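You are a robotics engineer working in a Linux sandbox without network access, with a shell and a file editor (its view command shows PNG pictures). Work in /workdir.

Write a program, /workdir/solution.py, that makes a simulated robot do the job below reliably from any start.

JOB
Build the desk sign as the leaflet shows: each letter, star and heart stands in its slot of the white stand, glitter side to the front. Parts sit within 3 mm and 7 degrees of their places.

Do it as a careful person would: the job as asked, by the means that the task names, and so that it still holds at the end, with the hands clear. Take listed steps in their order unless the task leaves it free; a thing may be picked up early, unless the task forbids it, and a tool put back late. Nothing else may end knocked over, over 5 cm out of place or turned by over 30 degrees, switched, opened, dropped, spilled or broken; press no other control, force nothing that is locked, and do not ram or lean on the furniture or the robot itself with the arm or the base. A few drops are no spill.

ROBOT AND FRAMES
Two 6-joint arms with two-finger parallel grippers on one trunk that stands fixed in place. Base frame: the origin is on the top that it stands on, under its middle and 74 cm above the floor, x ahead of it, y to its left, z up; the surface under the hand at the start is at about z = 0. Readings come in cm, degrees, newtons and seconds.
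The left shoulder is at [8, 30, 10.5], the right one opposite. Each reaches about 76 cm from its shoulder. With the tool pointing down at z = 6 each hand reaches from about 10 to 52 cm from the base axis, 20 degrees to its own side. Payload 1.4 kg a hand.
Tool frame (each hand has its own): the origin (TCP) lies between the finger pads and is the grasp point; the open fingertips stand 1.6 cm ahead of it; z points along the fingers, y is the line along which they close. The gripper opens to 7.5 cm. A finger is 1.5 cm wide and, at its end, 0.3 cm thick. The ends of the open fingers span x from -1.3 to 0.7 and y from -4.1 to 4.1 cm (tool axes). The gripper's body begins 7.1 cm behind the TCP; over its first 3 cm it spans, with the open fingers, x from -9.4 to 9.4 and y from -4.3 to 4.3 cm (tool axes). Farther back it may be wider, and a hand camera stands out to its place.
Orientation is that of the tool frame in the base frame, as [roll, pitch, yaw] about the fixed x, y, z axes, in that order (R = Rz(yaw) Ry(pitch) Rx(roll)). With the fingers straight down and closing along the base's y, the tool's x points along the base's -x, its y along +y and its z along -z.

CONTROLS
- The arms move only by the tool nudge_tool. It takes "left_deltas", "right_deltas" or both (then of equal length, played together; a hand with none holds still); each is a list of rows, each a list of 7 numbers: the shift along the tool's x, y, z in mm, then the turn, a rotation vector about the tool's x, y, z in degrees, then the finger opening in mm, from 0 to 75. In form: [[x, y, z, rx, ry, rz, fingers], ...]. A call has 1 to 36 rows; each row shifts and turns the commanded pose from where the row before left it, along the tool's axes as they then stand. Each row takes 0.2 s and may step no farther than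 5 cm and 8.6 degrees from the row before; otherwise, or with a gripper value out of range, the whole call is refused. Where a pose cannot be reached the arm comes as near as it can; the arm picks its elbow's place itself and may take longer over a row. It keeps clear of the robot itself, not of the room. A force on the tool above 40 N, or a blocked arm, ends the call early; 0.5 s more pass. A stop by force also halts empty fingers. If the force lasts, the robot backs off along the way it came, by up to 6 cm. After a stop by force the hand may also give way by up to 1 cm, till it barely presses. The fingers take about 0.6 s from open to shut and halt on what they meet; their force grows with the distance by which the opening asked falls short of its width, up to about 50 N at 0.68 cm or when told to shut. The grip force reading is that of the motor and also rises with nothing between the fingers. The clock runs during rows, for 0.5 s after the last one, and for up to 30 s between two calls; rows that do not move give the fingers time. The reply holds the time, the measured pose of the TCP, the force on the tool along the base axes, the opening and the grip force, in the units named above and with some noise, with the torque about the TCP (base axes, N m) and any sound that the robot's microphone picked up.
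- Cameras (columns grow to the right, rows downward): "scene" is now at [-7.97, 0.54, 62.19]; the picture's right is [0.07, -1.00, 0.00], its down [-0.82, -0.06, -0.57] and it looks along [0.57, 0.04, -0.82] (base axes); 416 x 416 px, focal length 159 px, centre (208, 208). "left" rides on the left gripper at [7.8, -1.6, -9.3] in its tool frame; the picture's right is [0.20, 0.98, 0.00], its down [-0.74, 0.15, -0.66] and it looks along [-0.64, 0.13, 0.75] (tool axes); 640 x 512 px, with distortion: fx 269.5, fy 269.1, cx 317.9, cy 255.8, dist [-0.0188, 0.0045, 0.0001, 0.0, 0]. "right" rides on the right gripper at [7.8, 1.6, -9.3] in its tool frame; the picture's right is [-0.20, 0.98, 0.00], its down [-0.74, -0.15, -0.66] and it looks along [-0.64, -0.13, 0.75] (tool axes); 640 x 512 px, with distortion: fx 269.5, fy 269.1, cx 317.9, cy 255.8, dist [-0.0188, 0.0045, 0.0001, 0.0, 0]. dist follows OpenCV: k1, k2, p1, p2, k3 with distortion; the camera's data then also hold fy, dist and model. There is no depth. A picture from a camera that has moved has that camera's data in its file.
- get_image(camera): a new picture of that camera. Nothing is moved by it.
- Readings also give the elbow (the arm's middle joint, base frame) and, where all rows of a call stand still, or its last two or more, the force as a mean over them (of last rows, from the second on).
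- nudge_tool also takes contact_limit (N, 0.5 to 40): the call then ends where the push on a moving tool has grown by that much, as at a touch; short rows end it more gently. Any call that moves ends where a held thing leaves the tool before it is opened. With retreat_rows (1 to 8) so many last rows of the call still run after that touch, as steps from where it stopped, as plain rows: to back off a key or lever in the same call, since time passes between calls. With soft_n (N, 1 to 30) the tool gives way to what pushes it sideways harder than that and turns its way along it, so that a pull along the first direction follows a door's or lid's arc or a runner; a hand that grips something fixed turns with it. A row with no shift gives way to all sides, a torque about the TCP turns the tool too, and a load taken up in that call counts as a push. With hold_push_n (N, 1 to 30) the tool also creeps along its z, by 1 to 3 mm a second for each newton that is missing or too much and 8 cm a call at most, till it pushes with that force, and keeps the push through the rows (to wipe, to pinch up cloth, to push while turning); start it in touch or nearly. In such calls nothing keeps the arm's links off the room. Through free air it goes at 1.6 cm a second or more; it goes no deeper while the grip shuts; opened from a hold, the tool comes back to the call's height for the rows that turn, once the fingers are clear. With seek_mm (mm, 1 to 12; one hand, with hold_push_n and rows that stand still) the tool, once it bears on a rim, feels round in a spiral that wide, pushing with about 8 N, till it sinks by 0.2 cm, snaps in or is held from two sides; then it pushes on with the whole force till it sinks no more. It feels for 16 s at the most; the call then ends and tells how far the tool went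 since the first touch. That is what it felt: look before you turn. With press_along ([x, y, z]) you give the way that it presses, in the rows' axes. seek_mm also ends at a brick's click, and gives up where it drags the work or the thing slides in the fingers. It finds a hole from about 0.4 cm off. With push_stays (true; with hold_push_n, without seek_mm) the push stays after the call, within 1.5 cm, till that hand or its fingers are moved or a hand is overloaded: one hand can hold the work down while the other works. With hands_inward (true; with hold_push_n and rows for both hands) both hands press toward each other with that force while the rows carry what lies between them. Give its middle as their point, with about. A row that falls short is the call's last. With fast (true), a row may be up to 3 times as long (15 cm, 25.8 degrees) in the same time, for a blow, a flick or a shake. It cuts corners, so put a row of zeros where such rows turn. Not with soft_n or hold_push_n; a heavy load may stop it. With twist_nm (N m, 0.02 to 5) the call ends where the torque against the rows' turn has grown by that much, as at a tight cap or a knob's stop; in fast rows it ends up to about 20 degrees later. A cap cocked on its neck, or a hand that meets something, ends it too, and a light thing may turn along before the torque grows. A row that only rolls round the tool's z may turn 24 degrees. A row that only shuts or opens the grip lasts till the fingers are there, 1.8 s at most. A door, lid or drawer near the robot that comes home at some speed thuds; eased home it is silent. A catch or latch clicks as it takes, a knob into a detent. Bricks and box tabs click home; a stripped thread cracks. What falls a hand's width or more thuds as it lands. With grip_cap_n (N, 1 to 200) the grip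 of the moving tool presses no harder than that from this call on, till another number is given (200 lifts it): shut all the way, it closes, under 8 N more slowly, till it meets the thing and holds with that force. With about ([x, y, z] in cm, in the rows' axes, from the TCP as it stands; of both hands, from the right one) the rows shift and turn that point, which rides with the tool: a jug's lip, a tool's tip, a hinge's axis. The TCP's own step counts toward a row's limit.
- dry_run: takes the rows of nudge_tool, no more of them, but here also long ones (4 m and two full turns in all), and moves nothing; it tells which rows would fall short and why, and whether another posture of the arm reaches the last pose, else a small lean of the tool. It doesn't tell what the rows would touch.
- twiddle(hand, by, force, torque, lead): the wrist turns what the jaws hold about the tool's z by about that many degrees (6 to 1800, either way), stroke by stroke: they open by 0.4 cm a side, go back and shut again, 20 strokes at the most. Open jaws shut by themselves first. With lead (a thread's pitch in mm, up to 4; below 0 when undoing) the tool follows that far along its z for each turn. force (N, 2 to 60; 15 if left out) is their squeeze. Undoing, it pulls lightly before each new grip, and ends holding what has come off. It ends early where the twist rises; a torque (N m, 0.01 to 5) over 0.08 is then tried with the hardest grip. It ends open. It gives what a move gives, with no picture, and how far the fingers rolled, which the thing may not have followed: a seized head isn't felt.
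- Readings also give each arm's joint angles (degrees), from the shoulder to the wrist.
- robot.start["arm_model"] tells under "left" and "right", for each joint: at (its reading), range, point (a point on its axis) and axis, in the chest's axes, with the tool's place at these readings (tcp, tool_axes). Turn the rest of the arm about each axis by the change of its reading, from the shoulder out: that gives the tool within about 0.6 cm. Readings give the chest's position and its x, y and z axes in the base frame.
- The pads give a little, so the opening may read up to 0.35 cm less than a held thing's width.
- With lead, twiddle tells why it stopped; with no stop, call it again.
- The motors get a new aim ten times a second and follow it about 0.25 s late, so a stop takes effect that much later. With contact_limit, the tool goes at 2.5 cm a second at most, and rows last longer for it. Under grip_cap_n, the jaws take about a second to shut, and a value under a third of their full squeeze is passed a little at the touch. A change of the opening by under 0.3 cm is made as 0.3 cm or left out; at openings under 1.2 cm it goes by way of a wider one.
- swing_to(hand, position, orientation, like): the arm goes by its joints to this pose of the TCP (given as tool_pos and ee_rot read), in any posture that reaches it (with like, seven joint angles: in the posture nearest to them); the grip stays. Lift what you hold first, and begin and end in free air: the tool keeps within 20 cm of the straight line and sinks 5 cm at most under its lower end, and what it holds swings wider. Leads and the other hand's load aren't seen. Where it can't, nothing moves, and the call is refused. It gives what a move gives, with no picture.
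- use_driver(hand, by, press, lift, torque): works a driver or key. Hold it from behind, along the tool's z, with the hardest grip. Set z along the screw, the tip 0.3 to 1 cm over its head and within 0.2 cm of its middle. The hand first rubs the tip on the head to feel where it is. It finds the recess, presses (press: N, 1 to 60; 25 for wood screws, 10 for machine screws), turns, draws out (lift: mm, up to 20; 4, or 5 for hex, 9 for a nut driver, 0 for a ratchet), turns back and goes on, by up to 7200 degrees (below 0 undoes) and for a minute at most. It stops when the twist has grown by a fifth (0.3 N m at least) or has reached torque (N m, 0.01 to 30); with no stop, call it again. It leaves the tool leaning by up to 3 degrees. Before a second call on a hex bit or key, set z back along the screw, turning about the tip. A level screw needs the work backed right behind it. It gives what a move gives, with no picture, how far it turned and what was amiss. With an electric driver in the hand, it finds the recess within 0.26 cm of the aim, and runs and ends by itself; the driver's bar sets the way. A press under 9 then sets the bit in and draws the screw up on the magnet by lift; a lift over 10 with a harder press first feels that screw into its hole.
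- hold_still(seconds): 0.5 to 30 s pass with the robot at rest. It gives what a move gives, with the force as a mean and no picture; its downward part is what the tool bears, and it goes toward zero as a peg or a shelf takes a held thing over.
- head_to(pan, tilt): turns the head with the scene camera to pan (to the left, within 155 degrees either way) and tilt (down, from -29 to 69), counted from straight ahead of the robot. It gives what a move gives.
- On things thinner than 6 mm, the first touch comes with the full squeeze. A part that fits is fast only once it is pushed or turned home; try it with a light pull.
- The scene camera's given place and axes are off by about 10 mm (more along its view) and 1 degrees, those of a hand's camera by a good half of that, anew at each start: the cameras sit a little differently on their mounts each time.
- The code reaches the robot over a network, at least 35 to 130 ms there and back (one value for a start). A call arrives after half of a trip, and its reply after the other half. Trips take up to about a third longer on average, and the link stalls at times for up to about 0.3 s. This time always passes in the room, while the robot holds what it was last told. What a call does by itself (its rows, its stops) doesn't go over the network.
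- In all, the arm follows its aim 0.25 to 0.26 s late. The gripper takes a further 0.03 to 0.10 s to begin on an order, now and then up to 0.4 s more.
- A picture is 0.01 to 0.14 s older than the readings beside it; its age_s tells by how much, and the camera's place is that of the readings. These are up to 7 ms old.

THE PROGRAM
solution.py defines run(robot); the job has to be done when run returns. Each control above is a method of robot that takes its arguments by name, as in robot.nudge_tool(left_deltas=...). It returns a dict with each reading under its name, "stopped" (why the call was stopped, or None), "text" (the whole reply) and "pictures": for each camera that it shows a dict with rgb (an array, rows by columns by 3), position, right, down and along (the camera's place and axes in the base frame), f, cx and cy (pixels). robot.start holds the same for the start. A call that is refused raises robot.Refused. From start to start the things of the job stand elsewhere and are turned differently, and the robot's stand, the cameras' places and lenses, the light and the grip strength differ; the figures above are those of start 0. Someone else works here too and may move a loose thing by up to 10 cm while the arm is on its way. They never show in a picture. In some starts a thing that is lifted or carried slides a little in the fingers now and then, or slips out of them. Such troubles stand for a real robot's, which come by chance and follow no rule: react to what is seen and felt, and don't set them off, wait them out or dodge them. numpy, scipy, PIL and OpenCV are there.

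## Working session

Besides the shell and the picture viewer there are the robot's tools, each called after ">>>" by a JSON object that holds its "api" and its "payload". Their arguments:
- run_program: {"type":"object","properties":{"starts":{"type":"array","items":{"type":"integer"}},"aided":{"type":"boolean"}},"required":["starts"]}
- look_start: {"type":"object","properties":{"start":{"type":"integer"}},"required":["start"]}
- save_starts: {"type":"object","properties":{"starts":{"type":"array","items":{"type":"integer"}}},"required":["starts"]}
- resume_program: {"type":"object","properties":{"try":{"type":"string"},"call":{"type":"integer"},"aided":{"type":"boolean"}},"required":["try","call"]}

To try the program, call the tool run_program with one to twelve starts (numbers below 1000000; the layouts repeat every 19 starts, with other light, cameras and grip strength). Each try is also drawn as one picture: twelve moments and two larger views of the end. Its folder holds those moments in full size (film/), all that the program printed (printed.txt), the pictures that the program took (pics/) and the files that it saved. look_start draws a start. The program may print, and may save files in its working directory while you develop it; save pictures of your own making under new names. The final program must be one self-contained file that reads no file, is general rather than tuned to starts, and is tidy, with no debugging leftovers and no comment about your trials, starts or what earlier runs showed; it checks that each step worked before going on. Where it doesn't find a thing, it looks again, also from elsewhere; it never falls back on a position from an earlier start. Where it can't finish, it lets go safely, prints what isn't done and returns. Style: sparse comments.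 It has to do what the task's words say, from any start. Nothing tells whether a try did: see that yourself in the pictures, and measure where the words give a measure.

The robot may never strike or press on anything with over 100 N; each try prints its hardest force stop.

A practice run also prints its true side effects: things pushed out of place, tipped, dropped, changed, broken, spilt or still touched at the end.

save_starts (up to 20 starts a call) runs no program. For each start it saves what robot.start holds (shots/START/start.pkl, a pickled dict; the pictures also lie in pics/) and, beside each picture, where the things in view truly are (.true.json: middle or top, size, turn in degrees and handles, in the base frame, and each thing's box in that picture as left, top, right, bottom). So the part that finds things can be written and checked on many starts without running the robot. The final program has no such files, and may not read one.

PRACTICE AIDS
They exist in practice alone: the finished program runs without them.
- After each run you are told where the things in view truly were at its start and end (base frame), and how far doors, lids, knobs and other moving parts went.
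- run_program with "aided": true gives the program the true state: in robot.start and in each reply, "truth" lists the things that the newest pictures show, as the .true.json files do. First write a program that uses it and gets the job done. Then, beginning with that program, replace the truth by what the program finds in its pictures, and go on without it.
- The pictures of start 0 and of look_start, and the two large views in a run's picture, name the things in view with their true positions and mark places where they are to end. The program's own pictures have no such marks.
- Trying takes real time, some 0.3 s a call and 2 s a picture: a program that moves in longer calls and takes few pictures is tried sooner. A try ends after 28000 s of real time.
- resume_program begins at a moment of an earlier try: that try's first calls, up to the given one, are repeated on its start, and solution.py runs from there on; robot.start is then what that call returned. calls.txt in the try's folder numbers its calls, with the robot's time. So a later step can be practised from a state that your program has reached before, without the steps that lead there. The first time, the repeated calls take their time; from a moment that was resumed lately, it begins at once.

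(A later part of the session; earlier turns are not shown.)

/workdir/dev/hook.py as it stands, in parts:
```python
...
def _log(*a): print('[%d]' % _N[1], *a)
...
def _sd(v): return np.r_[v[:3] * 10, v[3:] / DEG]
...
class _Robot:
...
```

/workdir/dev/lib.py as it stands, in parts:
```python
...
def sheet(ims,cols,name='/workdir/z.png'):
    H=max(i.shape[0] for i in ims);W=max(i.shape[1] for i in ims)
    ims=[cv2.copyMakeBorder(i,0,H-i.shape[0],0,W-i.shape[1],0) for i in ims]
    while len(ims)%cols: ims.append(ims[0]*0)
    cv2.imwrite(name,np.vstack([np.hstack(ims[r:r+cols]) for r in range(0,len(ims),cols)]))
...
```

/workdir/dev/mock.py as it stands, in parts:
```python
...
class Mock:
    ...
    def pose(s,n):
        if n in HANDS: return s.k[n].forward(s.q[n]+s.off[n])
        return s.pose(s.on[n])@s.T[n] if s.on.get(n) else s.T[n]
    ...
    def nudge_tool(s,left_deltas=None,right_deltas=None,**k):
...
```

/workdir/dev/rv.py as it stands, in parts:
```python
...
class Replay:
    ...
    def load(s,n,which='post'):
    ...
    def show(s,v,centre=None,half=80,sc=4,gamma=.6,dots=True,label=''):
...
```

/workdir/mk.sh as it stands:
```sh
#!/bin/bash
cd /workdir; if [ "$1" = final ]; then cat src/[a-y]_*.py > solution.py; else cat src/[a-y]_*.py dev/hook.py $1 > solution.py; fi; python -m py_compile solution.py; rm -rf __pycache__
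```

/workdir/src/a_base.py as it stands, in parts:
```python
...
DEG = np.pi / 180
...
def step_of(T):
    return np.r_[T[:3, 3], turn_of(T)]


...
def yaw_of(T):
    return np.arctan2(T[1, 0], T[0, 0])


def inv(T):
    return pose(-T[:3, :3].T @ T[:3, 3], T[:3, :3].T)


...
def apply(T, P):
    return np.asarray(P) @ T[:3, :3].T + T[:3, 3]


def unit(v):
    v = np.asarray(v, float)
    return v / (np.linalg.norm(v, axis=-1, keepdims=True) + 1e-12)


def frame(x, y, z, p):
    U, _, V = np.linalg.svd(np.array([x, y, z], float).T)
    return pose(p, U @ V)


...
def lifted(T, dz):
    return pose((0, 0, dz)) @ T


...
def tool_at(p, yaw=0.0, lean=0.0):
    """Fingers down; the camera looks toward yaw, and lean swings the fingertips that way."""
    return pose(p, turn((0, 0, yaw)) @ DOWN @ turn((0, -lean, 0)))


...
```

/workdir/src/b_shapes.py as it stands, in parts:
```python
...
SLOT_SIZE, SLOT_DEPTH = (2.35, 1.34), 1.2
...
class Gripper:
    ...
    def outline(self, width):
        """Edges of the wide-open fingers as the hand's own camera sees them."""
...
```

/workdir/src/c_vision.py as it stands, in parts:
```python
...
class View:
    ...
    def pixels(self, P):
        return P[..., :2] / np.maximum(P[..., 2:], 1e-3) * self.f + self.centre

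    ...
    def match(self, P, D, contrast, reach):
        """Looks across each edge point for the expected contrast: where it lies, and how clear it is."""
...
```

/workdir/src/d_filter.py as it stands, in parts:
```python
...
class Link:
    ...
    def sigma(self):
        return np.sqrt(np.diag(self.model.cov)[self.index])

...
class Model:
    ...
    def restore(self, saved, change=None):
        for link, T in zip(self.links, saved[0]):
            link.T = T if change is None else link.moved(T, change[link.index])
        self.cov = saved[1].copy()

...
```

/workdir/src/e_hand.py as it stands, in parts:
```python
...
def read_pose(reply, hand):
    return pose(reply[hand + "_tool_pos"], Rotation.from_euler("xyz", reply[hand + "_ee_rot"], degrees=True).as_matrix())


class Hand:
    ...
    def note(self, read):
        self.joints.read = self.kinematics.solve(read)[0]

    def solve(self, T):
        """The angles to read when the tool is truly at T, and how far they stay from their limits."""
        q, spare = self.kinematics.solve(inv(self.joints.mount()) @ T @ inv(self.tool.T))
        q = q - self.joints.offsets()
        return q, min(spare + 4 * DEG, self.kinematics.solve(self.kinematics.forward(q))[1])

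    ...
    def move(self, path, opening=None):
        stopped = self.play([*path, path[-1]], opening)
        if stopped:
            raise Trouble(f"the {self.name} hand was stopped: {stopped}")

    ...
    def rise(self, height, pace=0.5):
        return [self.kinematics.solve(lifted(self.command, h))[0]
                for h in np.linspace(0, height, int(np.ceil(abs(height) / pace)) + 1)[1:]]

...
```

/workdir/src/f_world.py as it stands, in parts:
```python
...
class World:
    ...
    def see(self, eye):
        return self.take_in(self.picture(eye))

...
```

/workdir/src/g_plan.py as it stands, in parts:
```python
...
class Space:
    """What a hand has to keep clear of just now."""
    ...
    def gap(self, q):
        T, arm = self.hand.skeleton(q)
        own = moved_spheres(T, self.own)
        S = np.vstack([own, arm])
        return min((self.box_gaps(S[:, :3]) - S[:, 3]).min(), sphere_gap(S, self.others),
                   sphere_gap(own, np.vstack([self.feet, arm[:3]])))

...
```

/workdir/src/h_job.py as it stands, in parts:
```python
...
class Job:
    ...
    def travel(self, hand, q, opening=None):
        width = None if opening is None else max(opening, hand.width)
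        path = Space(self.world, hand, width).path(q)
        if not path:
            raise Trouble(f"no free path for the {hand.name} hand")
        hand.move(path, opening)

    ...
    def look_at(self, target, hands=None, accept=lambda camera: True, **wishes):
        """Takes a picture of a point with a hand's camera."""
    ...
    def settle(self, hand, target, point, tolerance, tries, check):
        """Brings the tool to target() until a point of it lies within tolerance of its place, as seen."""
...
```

View /workdir/z2.png

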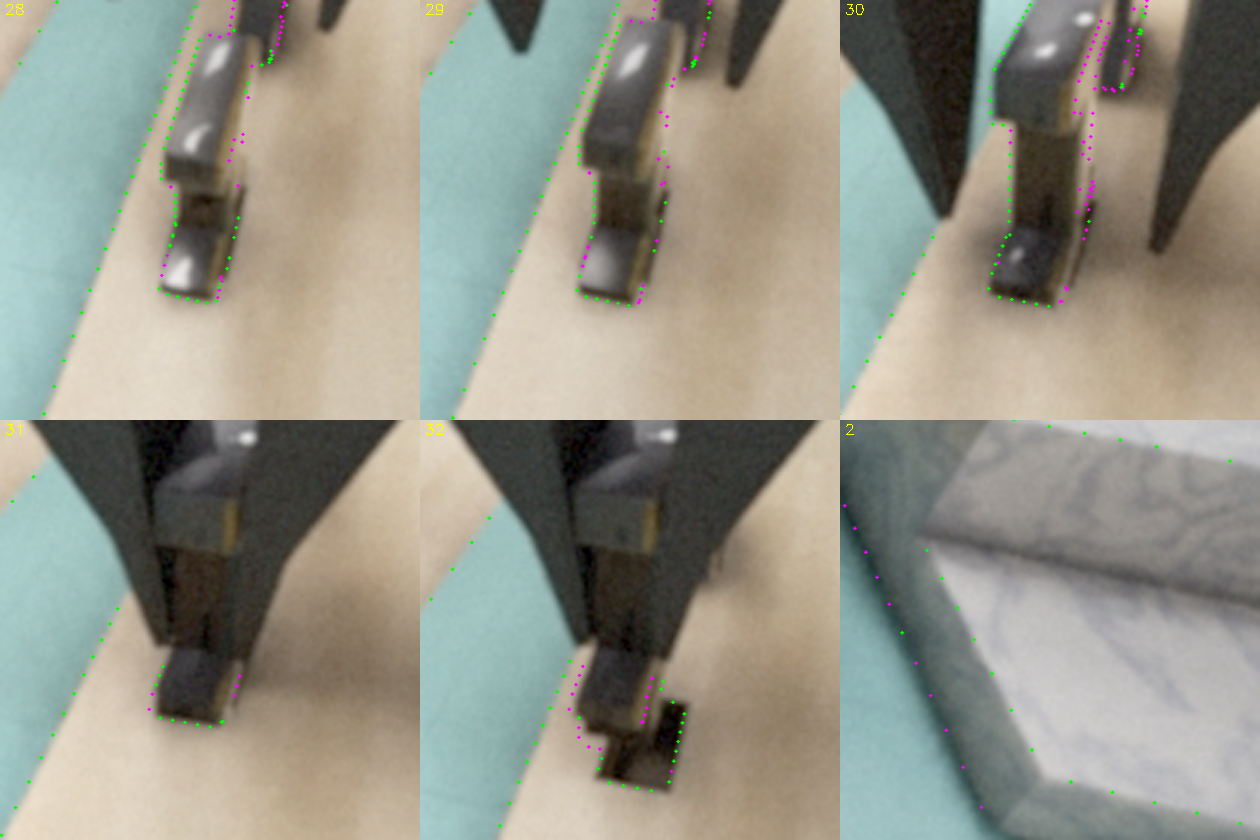

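View /workdir/z.png

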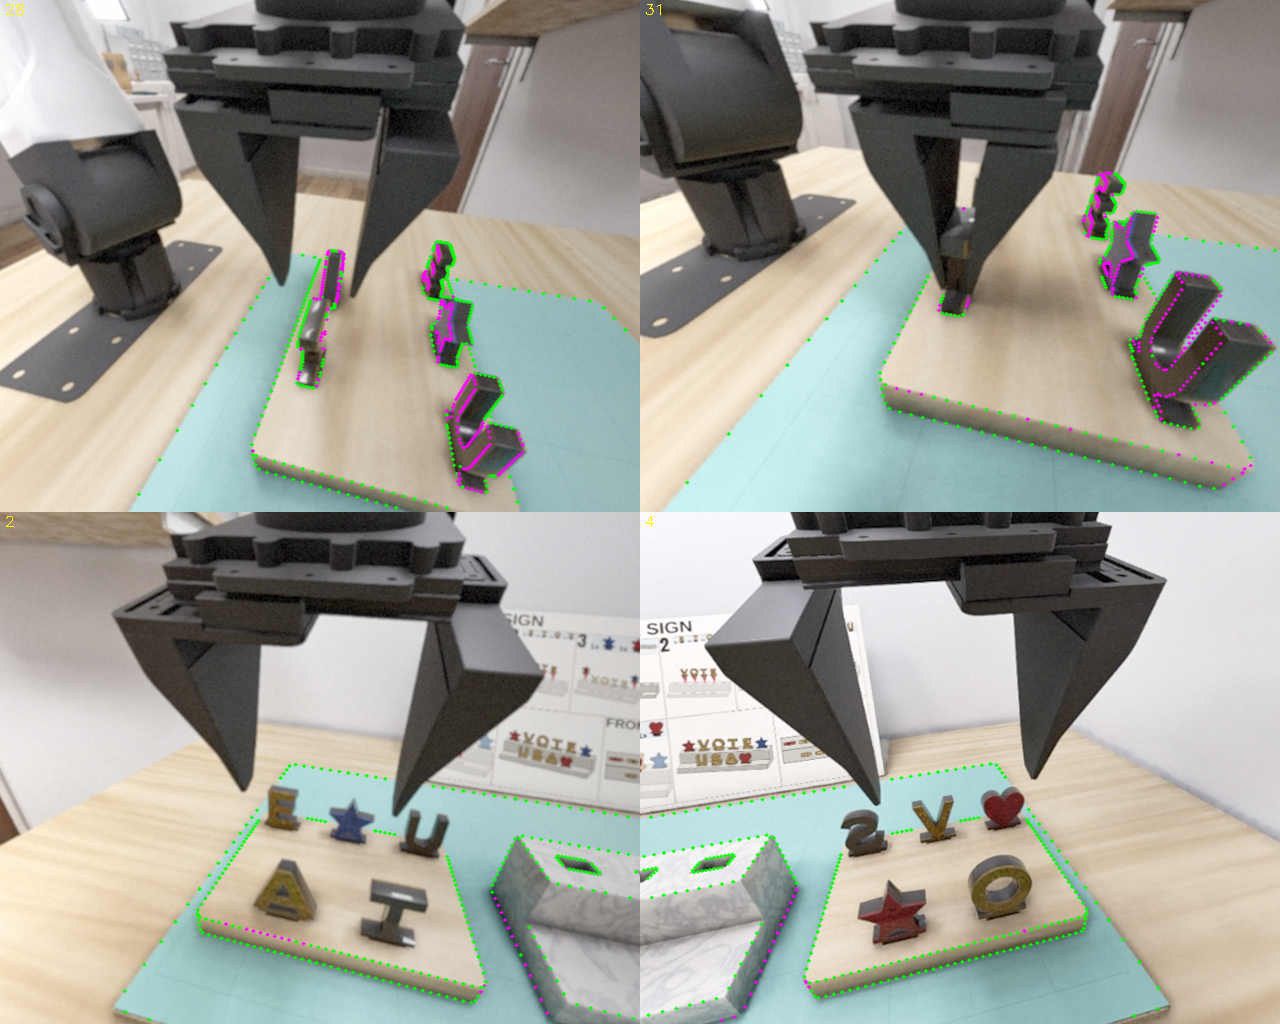

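```bash
cd /workdir/dev && cat > f3.py <<'EOF'
from rv import *
r=Replay(11);ims=[]
for n in (8,10,13,30,31,32):
    v=r.load(n);h=v.eye;P,D,c=h.gripper.outline(h.width);T=inv(h.camera.T)
    im=(255*(v.rgb/255)**.55).astype(np.uint8);cc=v.pixels(apply(T,(0,0,.3)));x0,y0=(cc-52).astype(int);sc=4
    im=cv2.resize(im[y0:y0+104,x0:x0+104],None,fx=sc,fy=sc,interpolation=cv2.INTER_CUBIC)
    for u in v.pixels(apply(T,P)): cv2.circle(im,tuple(np.round(((u-(x0,y0)+.5)*sc-.5)*16).astype(int)),18,(0,255,0),-1,cv2.LINE_AA,4)
    ims.append(im[::-1,::-1,::-1]);print(n,h.width,step_of(inv(h.mount)@h.camera.T)*[10,10,10,57,57,57],h.camera.sigma()*[10,10,10,57,57,57])
    u,nn,cl=v.match(apply(T,P),D@T[:3,:3].T,c,3);m=np.sum((u-v.pixels(apply(T,P)))*nn,1)
    print(np.round(np.where(cl>.3,m,np.nan),1))
sheet(ims,3)
EOF
python f3.py
```

```text
8 3.43 [-3.25 -5.75 -2.21 -0.33  0.24 -0.01] [0.55 0.3  0.22 0.12 0.2  0.13]
[-1.1 -1.5 -0.2 -0.2 -0.2 -0.3 -0.1 -0.1 -0.2 -0.1 -0.1 -0.2 -0.  -0.2 -0.2 -0.  -0.1  0.1  0.1  0.   0.   0.1  0.  -0.   0.1  0.2  0.1 -0.1 -0.  -0.4 -0.3  0.2  0.4  0.4  0.4  nan  0.2  0.1  0.
 -0.3 -0.1 -0.2 -0.4 -0.1 -0.   0.1  0.3  0.2  0.2  0.5  1.8 -0.2 -0.2 -0.2 -0.2 -0.1 -0.1 -0.2 -0.1 -0.1 -0.  -0.1 -0.  -0.  -0.1 -0.   0.   0.  -0.1 -0.1  0.  -0.1 -0.2 -0.1 -0.1 -0.1 -1.5 -1.3
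 -0.4  0.   0.1 -0.4 -0.5 -0.1 -0.3  0.   0.2  0.1 -0.2 -0.  -0.2 -0.1 -0.1 -0.1 -0.1 -0.3  nan  nan -3.   nan]
10 1.13 [-3.41 -5.74 -2.21 -0.32  0.28 -0.04] [0.51 0.3  0.22 0.12 0.19 0.13]
[-0.6 -0.3 -0.1 -0.2 -0.3 -0.   0.1 -0.  -0.1 -0.1 -0.  -0.1 -0.1 -0.2 -0.3 -0.1 -0.   0.  -0.   0.   0.1 -0.  -0.   0.1  0.1  0.   0.  -0.2 -0.1  nan  1.4  nan  nan  nan  nan  nan  nan  nan  2.1
  2.3  2.2  2.2  2.3  0.6  1.   0.8  1.2  1.2  1.4  1.7  1.   0.1  0.3  0.1  0.2  0.2  0.2  0.2  0.2  0.2  0.2  0.2  0.3  0.2  0.3  0.4  0.3  0.2  0.2  0.3  0.3  0.2 -0.   0.1  0.2  0.2 -0.3 -0.2
  nan  nan  nan  nan  0.6  nan  nan  1.1  0.6  nan  nan -1.8 -1.6  3.  -0.5 -0.4 -0.5 -0.4 -0.7 -0.5 -0.6 -0.5]
13 1.13 [-3.27 -5.72 -2.22 -0.31  0.23 -0.01] [0.5  0.29 0.22 0.12 0.19 0.12]
[ 1.   1.2  0.2  0.1  0.1  0.   0.1 -0.  -0.5 -0.   0.   0.  -0.  -0.1 -0.1 -0.   0.1  0.1  0.1  0.2  0.1  0.1  0.1  0.2  0.2  0.1  0.1 -0.2 -0.1  nan  nan  nan  nan  nan  nan  nan  1.3  nan  1.9
  2.2  2.2  2.3  2.5  0.3  0.8  0.9  1.   1.1  1.3  1.5  1.1  0.   0.   0.   0.1  0.1  0.   0.1  0.2  0.1  0.1  0.1  0.2  0.1  0.2  0.4  0.4  0.2  0.2  0.2  0.2  0.2  0.1  0.1  0.1  0.1 -0.3 -0.2
 -3.2  nan  nan  nan  nan  nan  nan  nan  nan  nan  nan -1.9 -1.6 -1.8 -0.6 -0.3 -0.4 -0.3 -0.6 -0.5 -0.5 -0.5]
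30 3.35 [-0.69 -1.33 -5.84 -0.39 -0.09  0.52] [0.58 0.31 0.25 0.12 0.21 0.13]
[-1.5  0.1 -0.1 -0.1 -0.1 -0.  -0.1 -0.2 -0.  -0.1 -0.1 -0.1 -0.  -0.1  0.   0.  -0.  -0.   0.  -0.  -0.   0.  -0.3  0.1  0.3  0.2  0.2  0.3  0.2 -0.9 -0.5 -0.3 -1.7 -2.6 -0.1  0.  -0.1 -0.1 -0.3
 -0.3 -0.4 -0.6 -0.5 -0.2 -0.2 -0.1  0.1  0.1  0.   0.2  0.1 -0.   0.  -0.  -0.   0.   0.1  0.1  0.   0.2  0.2  0.1  0.2  0.2  0.2 -0.  -0.1 -0.3 -0.1 -0.1 -0.2 -0.2 -0.3 -0.2 -0.3 -0.3  0.4  0.3
 -0.  -0.3 -0.2 -0.4 -0.5 -0.6 -0.4 -0.2 -0.1 -0.3 -0.1 -0.2 -0.3 -0.2 -0.5 -0.5 -0.8 -0.6  nan  nan  nan  nan]
31 1.09 [-0.79 -1.32 -5.86 -0.38 -0.08  0.49] [0.55 0.31 0.25 0.12 0.21 0.12]
[ 0.1  0.2  0.6  0.6  0.6  0.6  0.6  0.5  0.4  0.5  0.6  0.6  0.7  0.5  0.5  0.4  0.4  0.7  0.5  0.5  0.4  0.4  0.5  0.5  0.5  0.4  0.5  1.   0.8  nan  nan  nan  nan  nan  nan  nan  nan  nan  nan
  nan  nan  nan  nan  0.1  0.2  0.4  0.4  0.7  0.6  0.8  0.5  0.1  0.   0.2  0.1  0.   0.2  0.1  0.   0.2  0.2  0.1  0.2  0.2  0.3  0.1 -0.  -0.1 -0.  -0.1 -0.2 -0.2 -0.3 -0.2 -0.3 -0.3  0.2  0.3
 -0.5 -0.7 -2.3  nan  nan  nan  nan  nan  nan  nan -0.1  nan  nan  3.  -0.6 -1.  -0.6 -1.  -2.2 -2.5 -2.1 -2.5]
32 1.09 [-0.79 -1.32 -5.86 -0.38 -0.08  0.49] [0.55 0.31 0.25 0.12 0.21 0.12]
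[ 0.4  0.2  0.7  0.6  0.6  0.5  0.5  0.5  0.6  0.5  0.4  0.5  0.4  0.5  0.5  0.7  2.9  0.7  0.5  0.3  0.5  0.5  0.4  0.4  0.3  0.3  0.3  0.   0.1  nan  nan  nan  nan  nan  nan  nan  nan  nan  nan
  nan  nan  nan  nan  0.1  0.1  0.4  0.5  0.7  0.7  0.7  0.9  0.   0.   0.2  0.1 -0.   0.1  0.  -0.   0.1  0.1  0.   0.2  0.1  0.2  0.1 -0.  -0.1  0.1 -0.1 -0.2 -0.3 -0.3 -0.2 -0.2 -0.2  0.2  0.2
 -0.4  nan -1.9  nan  nan  nan  nan  nan  nan  nan -0.5  nan  nan  3.1 -0.6 -1.  -0.6 -0.9 -2.4 -2.4 -2.4 -2.4]
```

View /workdir/z.png

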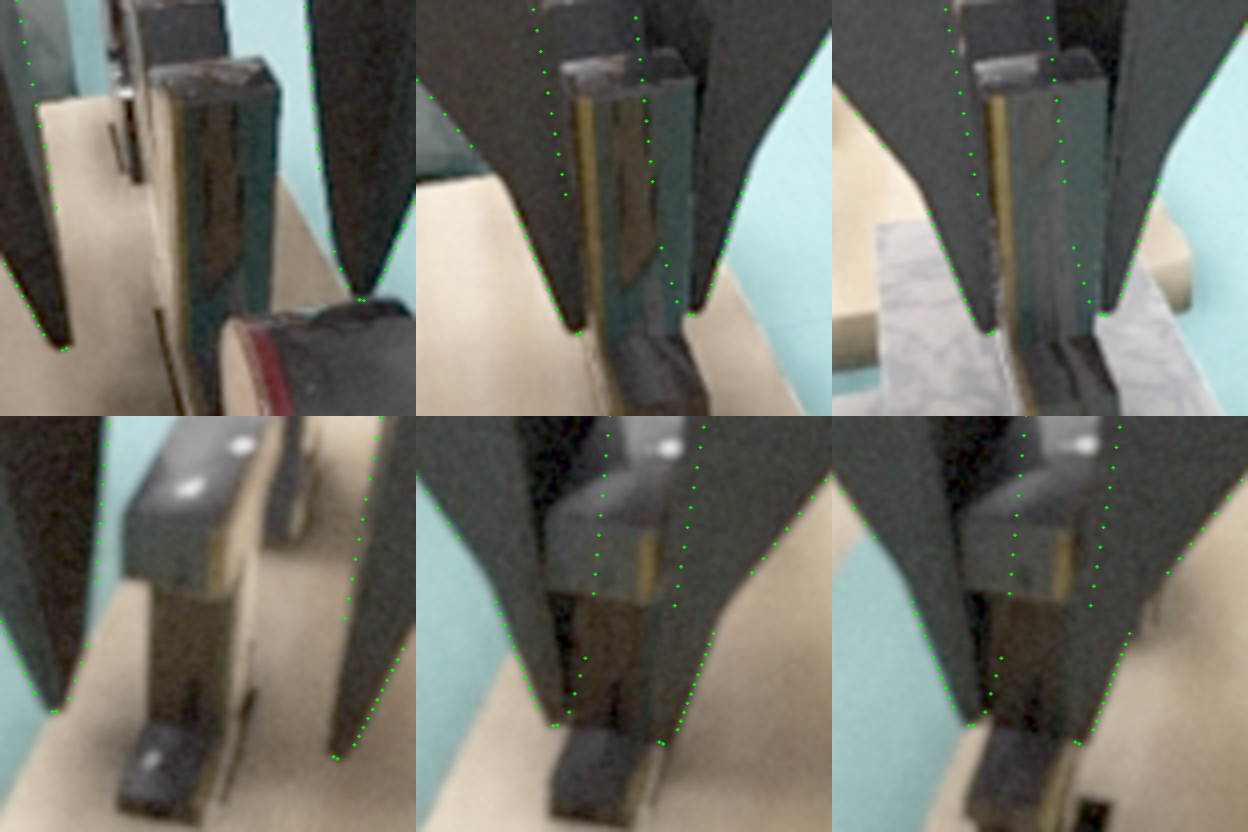

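```bash
cd /workdir && cat > dev/res.py <<'EOF'

def _restore(robot, run, n):
    import glob
    d = glob.glob('/workdir/runs/%03d_*' % run)[0]
    robot.start = pickle.load(open(d + '/start.pkl', 'rb'))
    pickle.dump(robot.start, open('start.pkl', 'wb'))
    job = Job(robot); w = job.world
    st = pickle.load(open(d + '/v%03d.pkl' % n, 'rb'))['post']
    w.model.restore(st['model'])
    for l, p in zip(w.model.links, st['parents']): l.parent = None if p is None else w.model.links[p]
    for t, f in zip(w.things, st['found']): t.found = f
    for sp, u in zip(w.spots, st['unseen']): sp.unseen = u; sp.part = None
    for nme, (k, f) in st['parts'].items():
        p = w.parts[nme]; p.spot = None if k is None else w.spots[k]; p.flipped = f
        if p.spot: p.spot.part = p
    for h, (read, width, op, part, cmd) in zip(w.hands, st['hands']):
        h.joints.read = read; h.width = width; h.opening = op; h.part = w.parts[part] if part else None; h.command = cmd
    return job
def run(robot):
    try: _experiment(_Robot(robot))
    except Exception: print(traceback.format_exc())
    _log('real time', round(time.time() - _T0))
EOF
cat > dev/x1.py <<'EOF'
def _experiment(robot):
    job = _restore(robot, 11, 11); w = job.world; L, R = w.hands; part = R.part; spot = w.spots[1]; w._spot = (spot, 0)
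    above = lambda h, x=0, y=0: lifted(spot.pose(0) @ pose((x, y, 0)) @ inv(part.T), h)
    height = lambda: (inv(spot.pose()) @ part.pose())[2, 3]
    for x, y in ((0, .2), (.25, 0), (-.2, -.2)):
        _log('offset', x, y)
        job.settle(R, lambda: above(SLOT_DEPTH + .5, x, y), lambda: part.T[:3, 3], (.08, .08, .3), 3, lambda: None)
        w.see(R)
        R.move(R.rise(SLOT_DEPTH - 0.2 - height(), 0.12))
        w.see(R)
        down = R.command[:3, :3].T @ (0, 0, -1)
        t0 = R.reply['clock']
        r = robot.nudge_tool(right_deltas=[[0, 0, 0, 0, 0, 0, 0]] * 3, hold_push_n=6, seek_mm=4, press_along=[round(float(c), 3) for c in down])
        R.note(read_pose(r, 'right'))
        _log('seek', r['clock'] - t0, r['stopped'], '|', r['text'][:420], 'foot', _sd(step_of(inv(spot.pose()) @ part.pose())))
        w.see(R)
        r = robot.nudge_tool(right_deltas=[[0, 0, 0, 0, 0, 0, 0]] * 3)
        R.note(read_pose(r, 'right')); _log('still', _sd(step_of(inv(spot.pose()) @ part.pose())), r['right_wrist_force'])
        R.command = read_pose(r, 'right')
        R.move(R.rise(SLOT_DEPTH + 1 - height(), 0.3))
        w.see(R)
    R.move(R.rise(4, .5))
    target = apply(part.pose(), (0, 0, 1.5))
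    for az, el, d in ((np.pi / 2, 25, 16), (np.pi / 4, 25, 16), (0, 25, 16)):
        _log(job.look_at(target, hands=[L], azimuth=yaw_of(spot.pose()) + az, elevation=el, distance=d) is not None, apply(inv(part.pose()), L.camera.pose()[:3, 3]))
EOF
cat dev/res.py dev/x1.py > /tmp/x.py && ./mk.sh /tmp/x.py; python - <<'EOF'
import json
for o in json.load(open('/workdir/shots/8/pics/000_scene.true.json'))['things']: print({k:o[k] for k in o if k!='box'})
EOF
```

```text
{'name': 'sign stand', 'centre': [27.0, -0.8, 3.9], 'size': [32.0, 9.8, 6.2], 'yaw': -90.0, 'tilt': 0, 'foot_top_z': [0.8, 7.0]}
{'name': 'standing star', 'centre': [24.0, -26.7, 4.1], 'size': [4.3, 1.2, 5.7], 'yaw': -90.0, 'tilt': 0, 'foot_top_z': [1.3, 7.0]}
{'name': 'standing v letter', 'centre': [33.0, -30.3, 4.0], 'size': [3.9, 1.2, 5.5], 'yaw': -90.0, 'tilt': 0, 'foot_top_z': [1.3, 6.8]}
{'name': 'standing o letter', 'centre': [24.0, -33.9, 4.2], 'size': [4.3, 1.2, 5.8], 'yaw': -90.0, 'tilt': 0, 'foot_top_z': [1.3, 7.1]}
{'name': 'standing t letter', 'centre': [24.0, 25.1, 4.0], 'size': [3.6, 1.2, 5.5], 'yaw': 90.0, 'tilt': 0, 'foot_top_z': [1.3, 6.8]}
{'name': 'standing e letter', 'centre': [33.0, 35.5, 4.0], 'size': [3.6, 1.2, 5.5], 'yaw': -90.0, 'tilt': 0, 'foot_top_z': [1.3, 6.8]}
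{'name': 'standing star', 'centre': [33.0, 28.7, 4.1], 'size': [4.3, 1.2, 5.7], 'yaw': -90.0, 'tilt': 0, 'foot_top_z': [1.3, 7.0]}
{'name': 'standing u letter', 'centre': [33.0, 21.9, 4.1], 'size': [3.6, 1.2, 5.5], 'yaw': 90.0, 'tilt': 0, 'foot_top_z': [1.3, 6.8]}
{'name': 'standing s letter', 'centre': [33.0, -23.5, 4.1], 'size': [3.6, 1.2, 5.6], 'yaw': 90.0, 'tilt': 0, 'foot_top_z': [1.3, 6.9]}
{'name': 'standing a letter', 'centre': [24.0, 32.3, 4.1], 'size': [4.5, 1.2, 5.5], 'yaw': -90.0, 'tilt': 0, 'foot_top_z': [1.3, 6.8]}
{'name': 'standing heart', 'centre': [33.0, -37.1, 3.9], 'size': [4.2, 1.2, 5.3], 'yaw': -90.0, 'tilt': 0, 'foot_top_z': [1.3, 6.6]}
{'name': 'letter holder', 'centre': [28.5, 28.7, 1.7], 'size': [19.0, 13.0, 1.7], 'yaw': -90.0, 'tilt': 0, 'foot_top_z': [0.8, 2.5]}
{'name': 'letter holder', 'centre': [28.5, -30.3, 1.7], 'size': [19.0, 13.0, 1.7], 'yaw': -90.0, 'tilt': 0, 'foot_top_z': [0.8, 2.5]}
{'name': 'work board', 'centre': [34.0, -0.8, 0.4], 'size': [82.0, 34.0, 0.8], 'yaw': -90.0, 'tilt': 0, 'foot_top_z': [0.0, 0.8]}
{'name': 'sign leaflet', 'centre': [62.9, -2.1, 13.3], 'size': [42.0, 19.3, 26.5], 'yaw': -90.0, 'tilt': 0, 'foot_top_z': [0.0, 26.5]}
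```

>>> {"api": "resume_program", "payload": {"try": "011_start8", "call": 26}}

```text
start 8: the program ran to its end; ended at 166 s after 40 calls; force stops 0; side effects: sign v is still touched; picture: runs/012_start8/film.png
truly, at the start (base frame, cm): sign stand middle [27.0, -0.8, 3.9], turned -90.0 degrees; standing star middle [24.0, -26.7, 4.1], turned -90.0 degrees; standing v letter middle [33.0, -30.3, 4.0], turned -90.0 degrees; standing o letter middle [24.0, -33.9, 4.2], turned -90.0 degrees; standing t letter middle [24.0, 25.1, 4.0], turned 90.0 degrees; standing e letter middle [33.0, 35.5, 4.0], turned -90.0 degrees; standing star middle [33.0, 28.7, 4.1], turned -90.0 degrees; standing u letter middle [33.0, 21.9, 4.1], turned 90.0 degrees; standing s letter middle [33.0, -23.5, 4.1], turned 90.0 degrees; standing a letter middle [24.0, 32.3, 4.1], turned -90.0 degrees; standing heart middle [33.0, -37.1, 3.9], turned -90.0 degrees; letter holder middle [28.5, 28.7, 1.7], turned -90.0 degrees; letter holder middle [28.5, -30.3, 1.7], turned -90.0 degrees; work board middle [34.0, -0.8, 0.4], turned -90.0 degrees; sign leaflet middle [62.9, -2.1, 13.3], turned -90.0 degrees
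truly, at the end (base frame, cm): sign stand middle [27.0, -0.8, 3.9], turned -90.0 degrees; standing star middle [24.0, -26.7, 4.1], turned -90.0 degrees; standing v letter middle [28.4, 5.9, 12.5], turned -90.0 degrees; standing o letter middle [24.0, -33.9, 4.2], turned -90.0 degrees; standing t letter middle [24.0, 25.1, 4.0], turned 90.0 degrees; standing e letter middle [33.0, 35.5, 4.0], turned -90.0 degrees; standing star middle [33.0, 28.7, 4.1], turned -90.0 degrees; standing u letter middle [33.0, 21.9, 4.1], turned 90.0 degrees; standing s letter middle [33.0, -23.5, 4.1], turned 90.0 degrees; standing a letter middle [24.0, 32.3, 4.1], turned -90.0 degrees; standing heart middle [33.0, -37.1, 3.9], turned -90.0 degrees; work board middle [34.0, -0.8, 0.4], turned -90.0 degrees; letter holder middle [28.5, 28.7, 1.7], turned -90.0 degrees; sign leaflet middle [62.9, -2.1, 13.3], turned -90.0 degrees; letter holder middle [28.5, -30.3, 1.7], turned -90.0 degrees
63 -0.73 -1.17 -0.06] cmd-read [ 8.76 10.56  9.4 ] F [0.7, 2.6, 7.0]
[27]     !! None [0.47 1.13 0.   3.21 0.97 0.08] 0.1, 76.2, -35.1] right_elbow: [15.6, -16.91, 32.69] right joints allow a turn about the tool's z of: [160.0, -80.0] chest position: [0.0, -0.0, 10.5] chest axes: [[1.0, 0.0, 0.0001], [0.0, 1.0, 0.0], [-0.0001, 0.0, 1.0]] head pan, tilt: [-1.6, 62.8]
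[28]   v009 right sta:72/0.98 hol:32/0.98 boa:23/1.00 V:15/0.59 | grip d [-0.17  0.02 -0.03  0.06] sd [0.44 0.28 0.67]
[29] seek 17.099999999999994 None | clock: 146.2
left_tool_pos: [31.74, 30.11, 29.03]
left_ee_rot: [179.6, 62.6, 179.7]
left_wrist_force: [0.4, 0.2, -0.4]
left_mean force: [0.02, 0.27, -0.03]
left_ft_torque: [0.01, 0.03, -0.01]
left_width: 7.49
left_finger_force: 0.1
left_joint angles: [-0.2, -40.1, 0.0, 112.1, 45.4, 89.9, -0.3]
left_elbow: [-9.0, 29.91, 30.69]
right_tool_pos: [29.75, 5.07, 10.13]
right_ee_rot: [176.5, 20.5, -90.0]
right_wrist_force: [ foot [-0.1  -4.97 11.66  0.85  2.8   0.1 ]
[30]   v010 right sta:69/0.95 hol:34/0.97 boa:24/0.96 V:16/0.61 | grip d [-0.04  0.01 -0.02  0.04] sd [0.42 0.28 0.67]
[31] still [-0.05 -5.01 11.78  0.83  2.89  0.08] [1.0, 0.9, 8.8]
[32]     foot [ 0.75 -5.39 12.    0.66  2.49  0.34] cmd-read [0.29 0.6  9.87] F [-1.4, -2.4, 2.1]
[32]     !! None [ 0.01  0.23  1.85 -1.57  0.02 -0.28] 73.6, 63.7, 75.1, -35.6] right_elbow: [14.7, -18.31, 33.71] right joints allow a turn about the tool's z of: [160.0, -80.0] chest position: [0.0, -0.0, 10.5] chest axes: [[1.0, 0.0, 0.0], [0.0, 1.0, 0.0], [0.0, 0.0, 1.0]] head pan, tilt: [-1.6, 62.8]
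[33]   v011 right sta:73/0.89 hol:44/0.91 boa:24/1.00 V:17/0.59 | grip d [-0.12  0.01 -0.02  0.06] sd [0.42 0.28 0.67]
[34]     !! None [-0.    1.59  2.13  0.89  0.39 -0.48]  61.9, 76.5, 75.5, -35.8] right_elbow: [15.4, -17.31, 33.0] right joints allow a turn about the tool's z of: [160.0, -80.0] chest position: [0.0, -0.0, 10.5] chest axes: [[1.0, 0.0, 0.0], [0.0, 1.0, 0.0], [0.0, 0.0, 1.0]] head pan, tilt: [-1.6, 62.8]
[36]   v012 left sta:205/0.96 hol:63/0.92 hol:48/0.99 boa:28/1.00 V:48/0.72 | grip d [ 0.12  0.    0.07 -0.12] sd [0.38 0.27 0.54]
[36] True [ -6.53 -25.98  12.96]
[38]   v013 left sta:204/0.96 hol:22/1.00 hol:64/0.98 boa:31/1.00 V:39/0.59 | grip d [ 0.08 -0.    0.04 -0.15] sd [0.38 0.27 0.52]
[38] True [-18.56 -18.94  13.66]
[40]   v014 left sta:186/0.96 hol:58/0.95 boa:35/1.00 V:19/0.41 | grip d [ 0.02 -0.    0.01 -0.02] sd [0.38 0.27 0.52]
[40] True [-25.14  -6.86  13.77]
[40] real time 197
```

```bash
cd /workdir && grep -v '^left_\|^right_' runs/012_start8/printed.txt | cut -c1-200 | head -50; cd dev; python rv.py 12 V 1 2 3 5 6 7 9 10 11
```

```text
[0] offset 0 0.2
[1]     foot [-0.26  0.83 13.93 -0.48 -0.44  0.05] cmd-read [ 1.61 -0.08  2.74] F [1.0, 3.2, 0.8]
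[2]     foot [ 0.46  2.92 16.    0.22 -0.01  0.27] cmd-read [0.86 0.56 3.87] F [2.0, 2.2, 0.9]
[3]     foot [-0.01  1.63 16.13  0.21 -0.04 -0.01] cmd-read [1.76 0.38 4.29] F [2.7, 3.9, 0.8]
[3]   settle True [ 0.01  0.34 -0.87]
[4]   v000 right sta:72/0.92 hol:32/0.99 boa:24/1.00 V:20/0.64 | grip d [ 0.16  0.   -0.   -0.01] sd [0.63 0.33 0.75]
[5]     foot [-0.34  0.7  10.68  0.32 -0.18  0.04] cmd-read [1.19 0.11 3.46] F [2.8, 3.1, 0.3]
[6]   v001 right sta:67/0.95 hol:38/0.95 boa:23/1.00 V:19/0.76 | grip d [ 0.05 -0.04  0.04 -0.02] sd [0.5  0.33 0.74]
[7] seek 18.700000000000003 None | clock: 80.9
[8]   v002 right !sta:64/0.10 !hol:30/0.23 !boa:24/0.13 !V:12/0.36 !T:50/0.33 !E:12/0.38 | grip d [ 0. -0. -0. -0.] sd [0.5  0.33 0.74]
[9] still [-1.77 -1.21 -0.14  0.78  1.1  -0.16] [-2.5, -5.4, 6.0]
[10]     foot [-1.88 -1.01  3.97  0.35  0.16 -0.23] cmd-read [-0.43 -0.49 17.77] F [-1.9, -4.7, -1.8]
[10]     !! None [ 0.08  1.1   2.25 -2.28  0.23  0.07] 70.3, 65.3, 76.4, -35.1] right_elbow: [15.4, -17.23, 33.02] right joints allow a turn about the tool's z of: [160.0, -80.0] chest position: [0.0,
[11]   v003 right sta:66/0.81 hol:32/0.92 boa:23/1.00 V:12/0.51 | grip d [-0.04  0.   -0.03  0.07] sd [0.5  0.33 0.73]
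[11] offset 0.25 0
[12]     foot [ 0.02  1.19  1.83 -0.07 -0.79  0.43] cmd-read [-0.39 -2.28 14.81] F [0.2, 0.1, 0.5]
[12]     !! None [ 0.46  1.52  0.89 -1.38  0.84  0.13] 8.4, 67.1, 76.3, -36.1] right_elbow: [15.69, -16.79, 32.59] right joints allow a turn about the tool's z of: [160.0, -80.0] chest position: [0.0,
[13]     foot [-3.79 -2.96 12.11 -0.57  0.21  0.22] cmd-read [ 1.71 -8.46 19.55] F [3.7, 4.2, 2.3]
[13]     !! None [ 0.95  2.55  0.41 -1.77  0.34  0.56] 6.7, 68.6, 75.4, -35.3] right_elbow: [15.59, -16.92, 32.71] right joints allow a turn about the tool's z of: [160.0, -80.0] chest position: [0.0,
[14]     foot [-0.86 -0.69 12.33 -0.37  0.22  0.28] cmd-read [ 0.83 -8.69 21.69] F [2.1, 3.7, 0.4]
[14]     !! None [ 0.83  2.66  0.76 -2.2   0.16  0.34] 67.1, 68.4, 75.6, -35.8] right_elbow: [15.61, -17.0, 32.81] right joints allow a turn about the tool's z of: [160.0, -80.0] chest position: [0.0,
[14]   settle False [ 3.36  0.67 -4.67]
[15]   v004 right sta:70/0.98 hol:35/0.93 boa:23/1.00 V:21/0.43 | grip d [-0.06  0.02 -0.09 -0.02] sd [0.5  0.31 0.71]
[16]     foot [-1.29 -2.5  11.73 -0.38  0.31  0.4 ] cmd-read [ 0.97 -8.58 19.65] F [1.8, 3.7, 3.5]
[16]     !! None [ 0.82  2.43  0.66 -2.1   0.12  0.37] 67.8, 67.9, 75.5, -35.8] right_elbow: [15.53, -17.09, 32.9] right joints allow a turn about the tool's z of: [160.0, -80.0] chest position: [0.0,
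[17]   v005 right sta:69/0.98 hol:34/0.93 boa:23/1.00 V:21/0.46 | grip d [-0.07  0.03 -0.09  0.02] sd [0.49 0.3  0.7 ]
[18] seek 17.900000000000006 None | clock: 114.2
[19]   v006 right sta:63/0.49 hol:37/0.76 boa:24/0.71 V:20/0.50 | grip d [-0.09  0.02 -0.09  0.08] sd [0.49 0.3  0.69]
[20] still [-5.41 -1.96 11.86  2.32  5.64  0.16] [2.6, 0.9, 8.2]
[21]     foot [-4.62 -2.58 12.08  1.89  5.05  0.34] cmd-read [0.38 0.53 9.67] F [-2.3, -2.7, 1.9]
[22]   v007 right sta:65/0.79 hol:32/0.95 boa:25/0.96 V:20/0.50 | grip d [-0.07  0.02 -0.03  0.09] sd [0.49 0.3  0.69]
[22] offset -0.2 -0.2
[23]     foot [ 2.91 -5.33 12.04 -0.6  -1.71  0.54] cmd-read [3.81 4.59 4.33] F [2.1, 1.7, 8.0]
[23]     !! None [ 0.44  0.94 -0.65  1.98  0.97 -0.06] .2, 76.6, -35.7] right_elbow: [15.69, -16.61, 32.51] right joints allow a turn about the tool's z of: [160.0, -80.0] chest position: [0.0, -0.0, 
[24]     foot [ 2.27 -6.19 12.03 -0.93 -1.24  0.  ] cmd-read [7.41 8.1  9.03] F [2.8, 2.9, 8.7]
[24]     !! None [ 0.54  1.3  -0.28  2.82  0.97 -0.01] 70.8, 76.2, -35.1] right_elbow: [15.71, -16.7, 32.6] right joints allow a turn about the tool's z of: [160.0, -80.0] chest position: [0.0, -0.0, 
[25]     foot [ 3.08 -5.6  11.99 -0.84 -1.21 -0.11] cmd-read [ 8.77 10.67 11.45] F [1.8, 2.1, 5.7]
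[25]     !! None [0.48 1.3  0.19 3.08 1.   0.05]  66.2, 70.5, 76.2, -35.1] right_elbow: [15.6, -16.82, 32.7] right joints allow a turn about the tool's z of: [160.0, -80.0] chest position: [0.0, -0.0,
[25]   settle False [-5.09  3.56 -5.01]
[26]   v008 right sta:70/0.98 hol:30/0.99 boa:23/1.00 V:15/0.59 | grip d [-0.23  0.02 -0.07  0.02] sd [0.46 0.29 0.68]
[27]     foot [ 3.06 -6.25 11.63 -0.73 -1.17 -0.06] cmd-read [ 8.76 10.56  9.4 ] F [0.7, 2.6, 7.0]
[27]     !! None [0.47 1.13 0.   3.21 0.97 0.08] 0.1, 76.2, -35.1] right_elbow: [15.6, -16.91, 32.69] right joints allow a turn about the tool's z of: [160.0, -80.0] chest position: [0.0, -0.0, 10.5] 
[28]   v009 right sta:72/0.98 hol:32/0.98 boa:23/1.00 V:15/0.59 | grip d [-0.17  0.02 -0.03  0.06] sd [0.44 0.28 0.67]
[29] seek 17.099999999999994 None | clock: 146.2
[30]   v010 right sta:69/0.95 hol:34/0.97 boa:24/0.96 V:16/0.61 | grip d [-0.04  0.01 -0.02  0.04] sd [0.42 0.28 0.67]
[31] still [-0.05 -5.01 11.78  0.83  2.89  0.08] [1.0, 0.9, 8.8]
[32]     foot [ 0.75 -5.39 12.    0.66  2.49  0.34] cmd-read [0.29 0.6  9.87] F [-1.4, -2.4, 2.1]
[32]     !! None [ 0.01  0.23  1.85 -1.57  0.02 -0.28] 73.6, 63.7, 75.1, -35.6] right_elbow: [14.7, -18.31, 33.71] right joints allow a turn about the tool's z of: [160.0, -80.0] chest position: [0.0,
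[33]   v011 right sta:73/0.89 hol:44/0.91 boa:24/1.00 V:17/0.59 | grip d [-0.12  0.01 -0.02  0.06] sd [0.42 0.28 0.67]
[34]     !! None [-0.    1.59  2.13  0.89  0.39 -0.48]  61.9, 76.5, 75.5, -35.8] right_elbow: [15.4, -17.31, 33.0] right joints allow a turn about the tool's z of: [160.0, -80.0] chest position: [0.0,
```

View /workdir/z.png

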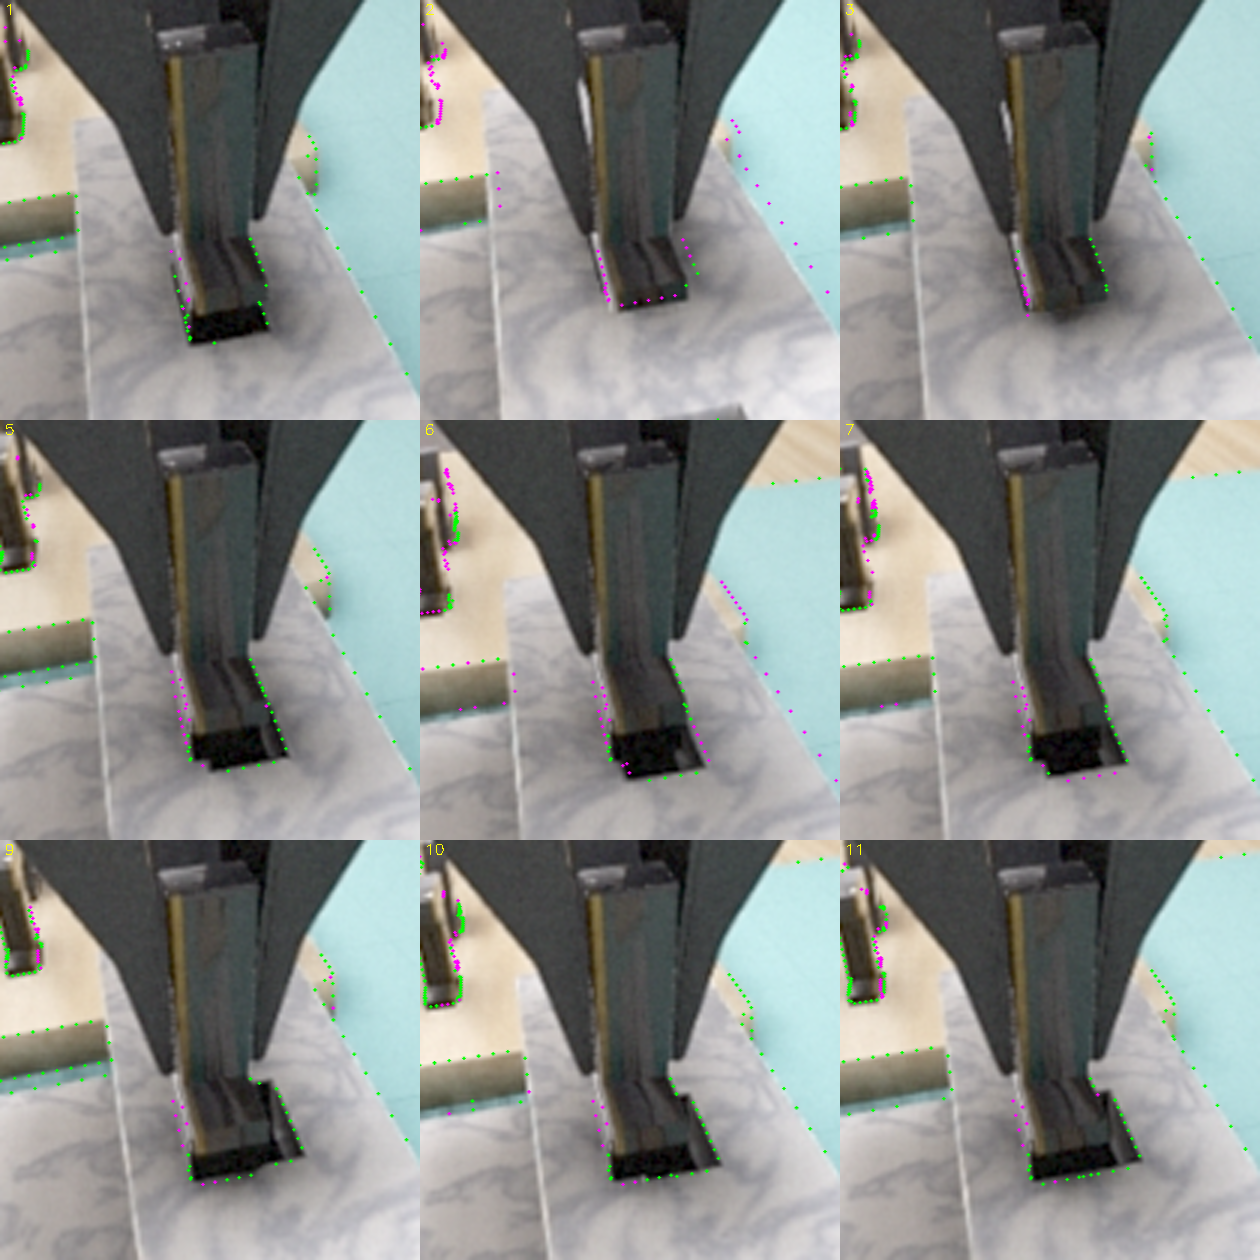

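```bash
cd /workdir/dev && cat > f4.py <<'EOF'
from rv import *
r=Replay(12);ims=[]
for n in (12,13,14):
    v=r.load(n);c=apply(r.w.parts['V'].pose(),(0,0,2.3))
    ims+=[r.show(v,c,half=35,sc=6,dots=d) for d in (0,1)]
sheet(ims[::2]+ims[1::2],3)
EOF
python f4.py
```

```text
(no output)
```

View /workdir/z.png

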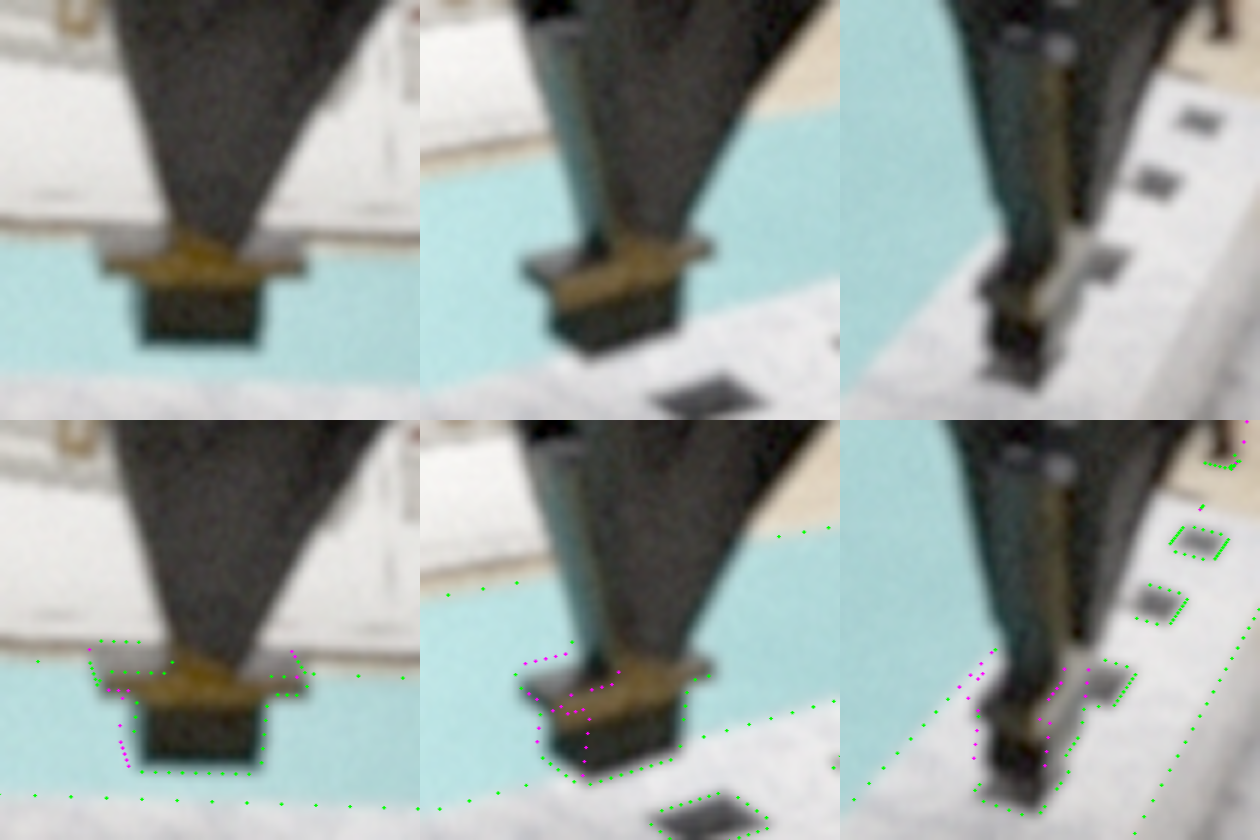

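```bash
cd /workdir && cat > dev/x2.py <<'EOF'
def _experiment(robot):
    job = _restore(robot, 11, 11); w = job.world; L, R = w.hands; part = R.part
    q, sp = R.solve(tool_at((33, 2, 20), 70 * DEG, 35 * DEG)); print(sp)
    job.travel(R, q); w.see(R)
    rng = np.random.default_rng(0)
    for want in ((0, -1, 0), (-.7, -.7, -.2), (-1, 0, -.1), (-.3, -.6, -.7), (0, 1, 0), (.7, -.7, 0)):
        space = Space(w, L); best = []
        for i in range(6000):
            d = rng.uniform(8, 16); dirn = unit(unit(want) + rng.normal(size=3) * .12)
            c = apply(part.pose(), (0, 0, 1.2) + d * dirn); tgt = apply(part.pose(), (0, 0, 1.2))
            z = unit(unit(tgt - c) + rng.normal(size=3) * .3); x = unit(np.cross(rng.normal(size=3), z))
            C = frame(x, np.cross(z, x), z, c); p = apply(inv(C), tgt); u = p[:2] / p[2]
            if abs(u[0]) > .7 or not -.6 < u[1] < -.1: continue
            q, sp = L.solve(C @ inv(L.camera.T))
            if sp > 4 * DEG and space.gap(q) > 1.2: best.append((d + 20 * np.linalg.norm(dirn - unit(want)), q))
        _log(want, len(best))
        for _, q in sorted(best, key=lambda b: b[0])[:3]:
            try: job.travel(L, q)
            except Trouble as e: print(e); continue
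            w.see(L); _log(apply(inv(part.pose()), L.camera.pose()[:3, 3])); break
    r = robot.dry_run(right_deltas=[[0, 0, 0, 0, 0, 0, 0]]); print({k: v for k, v in r.items() if k != 'pictures'})
    T = lifted(R.command, 1); rot = Rotation.from_matrix(T[:3, :3]).as_euler('xyz', degrees=True)
    r = robot.swing_to(hand='right', position=[float(x) for x in T[:3, 3]], orientation=[float(x) for x in rot])
    print(r['text'][:200], _sd(step_of(inv(T) @ read_pose(r, 'right'))), r['right_width'])
EOF
cat dev/res.py dev/x2.py > /tmp/x.py && ./mk.sh /tmp/x.py
```

```text
(no output)
```

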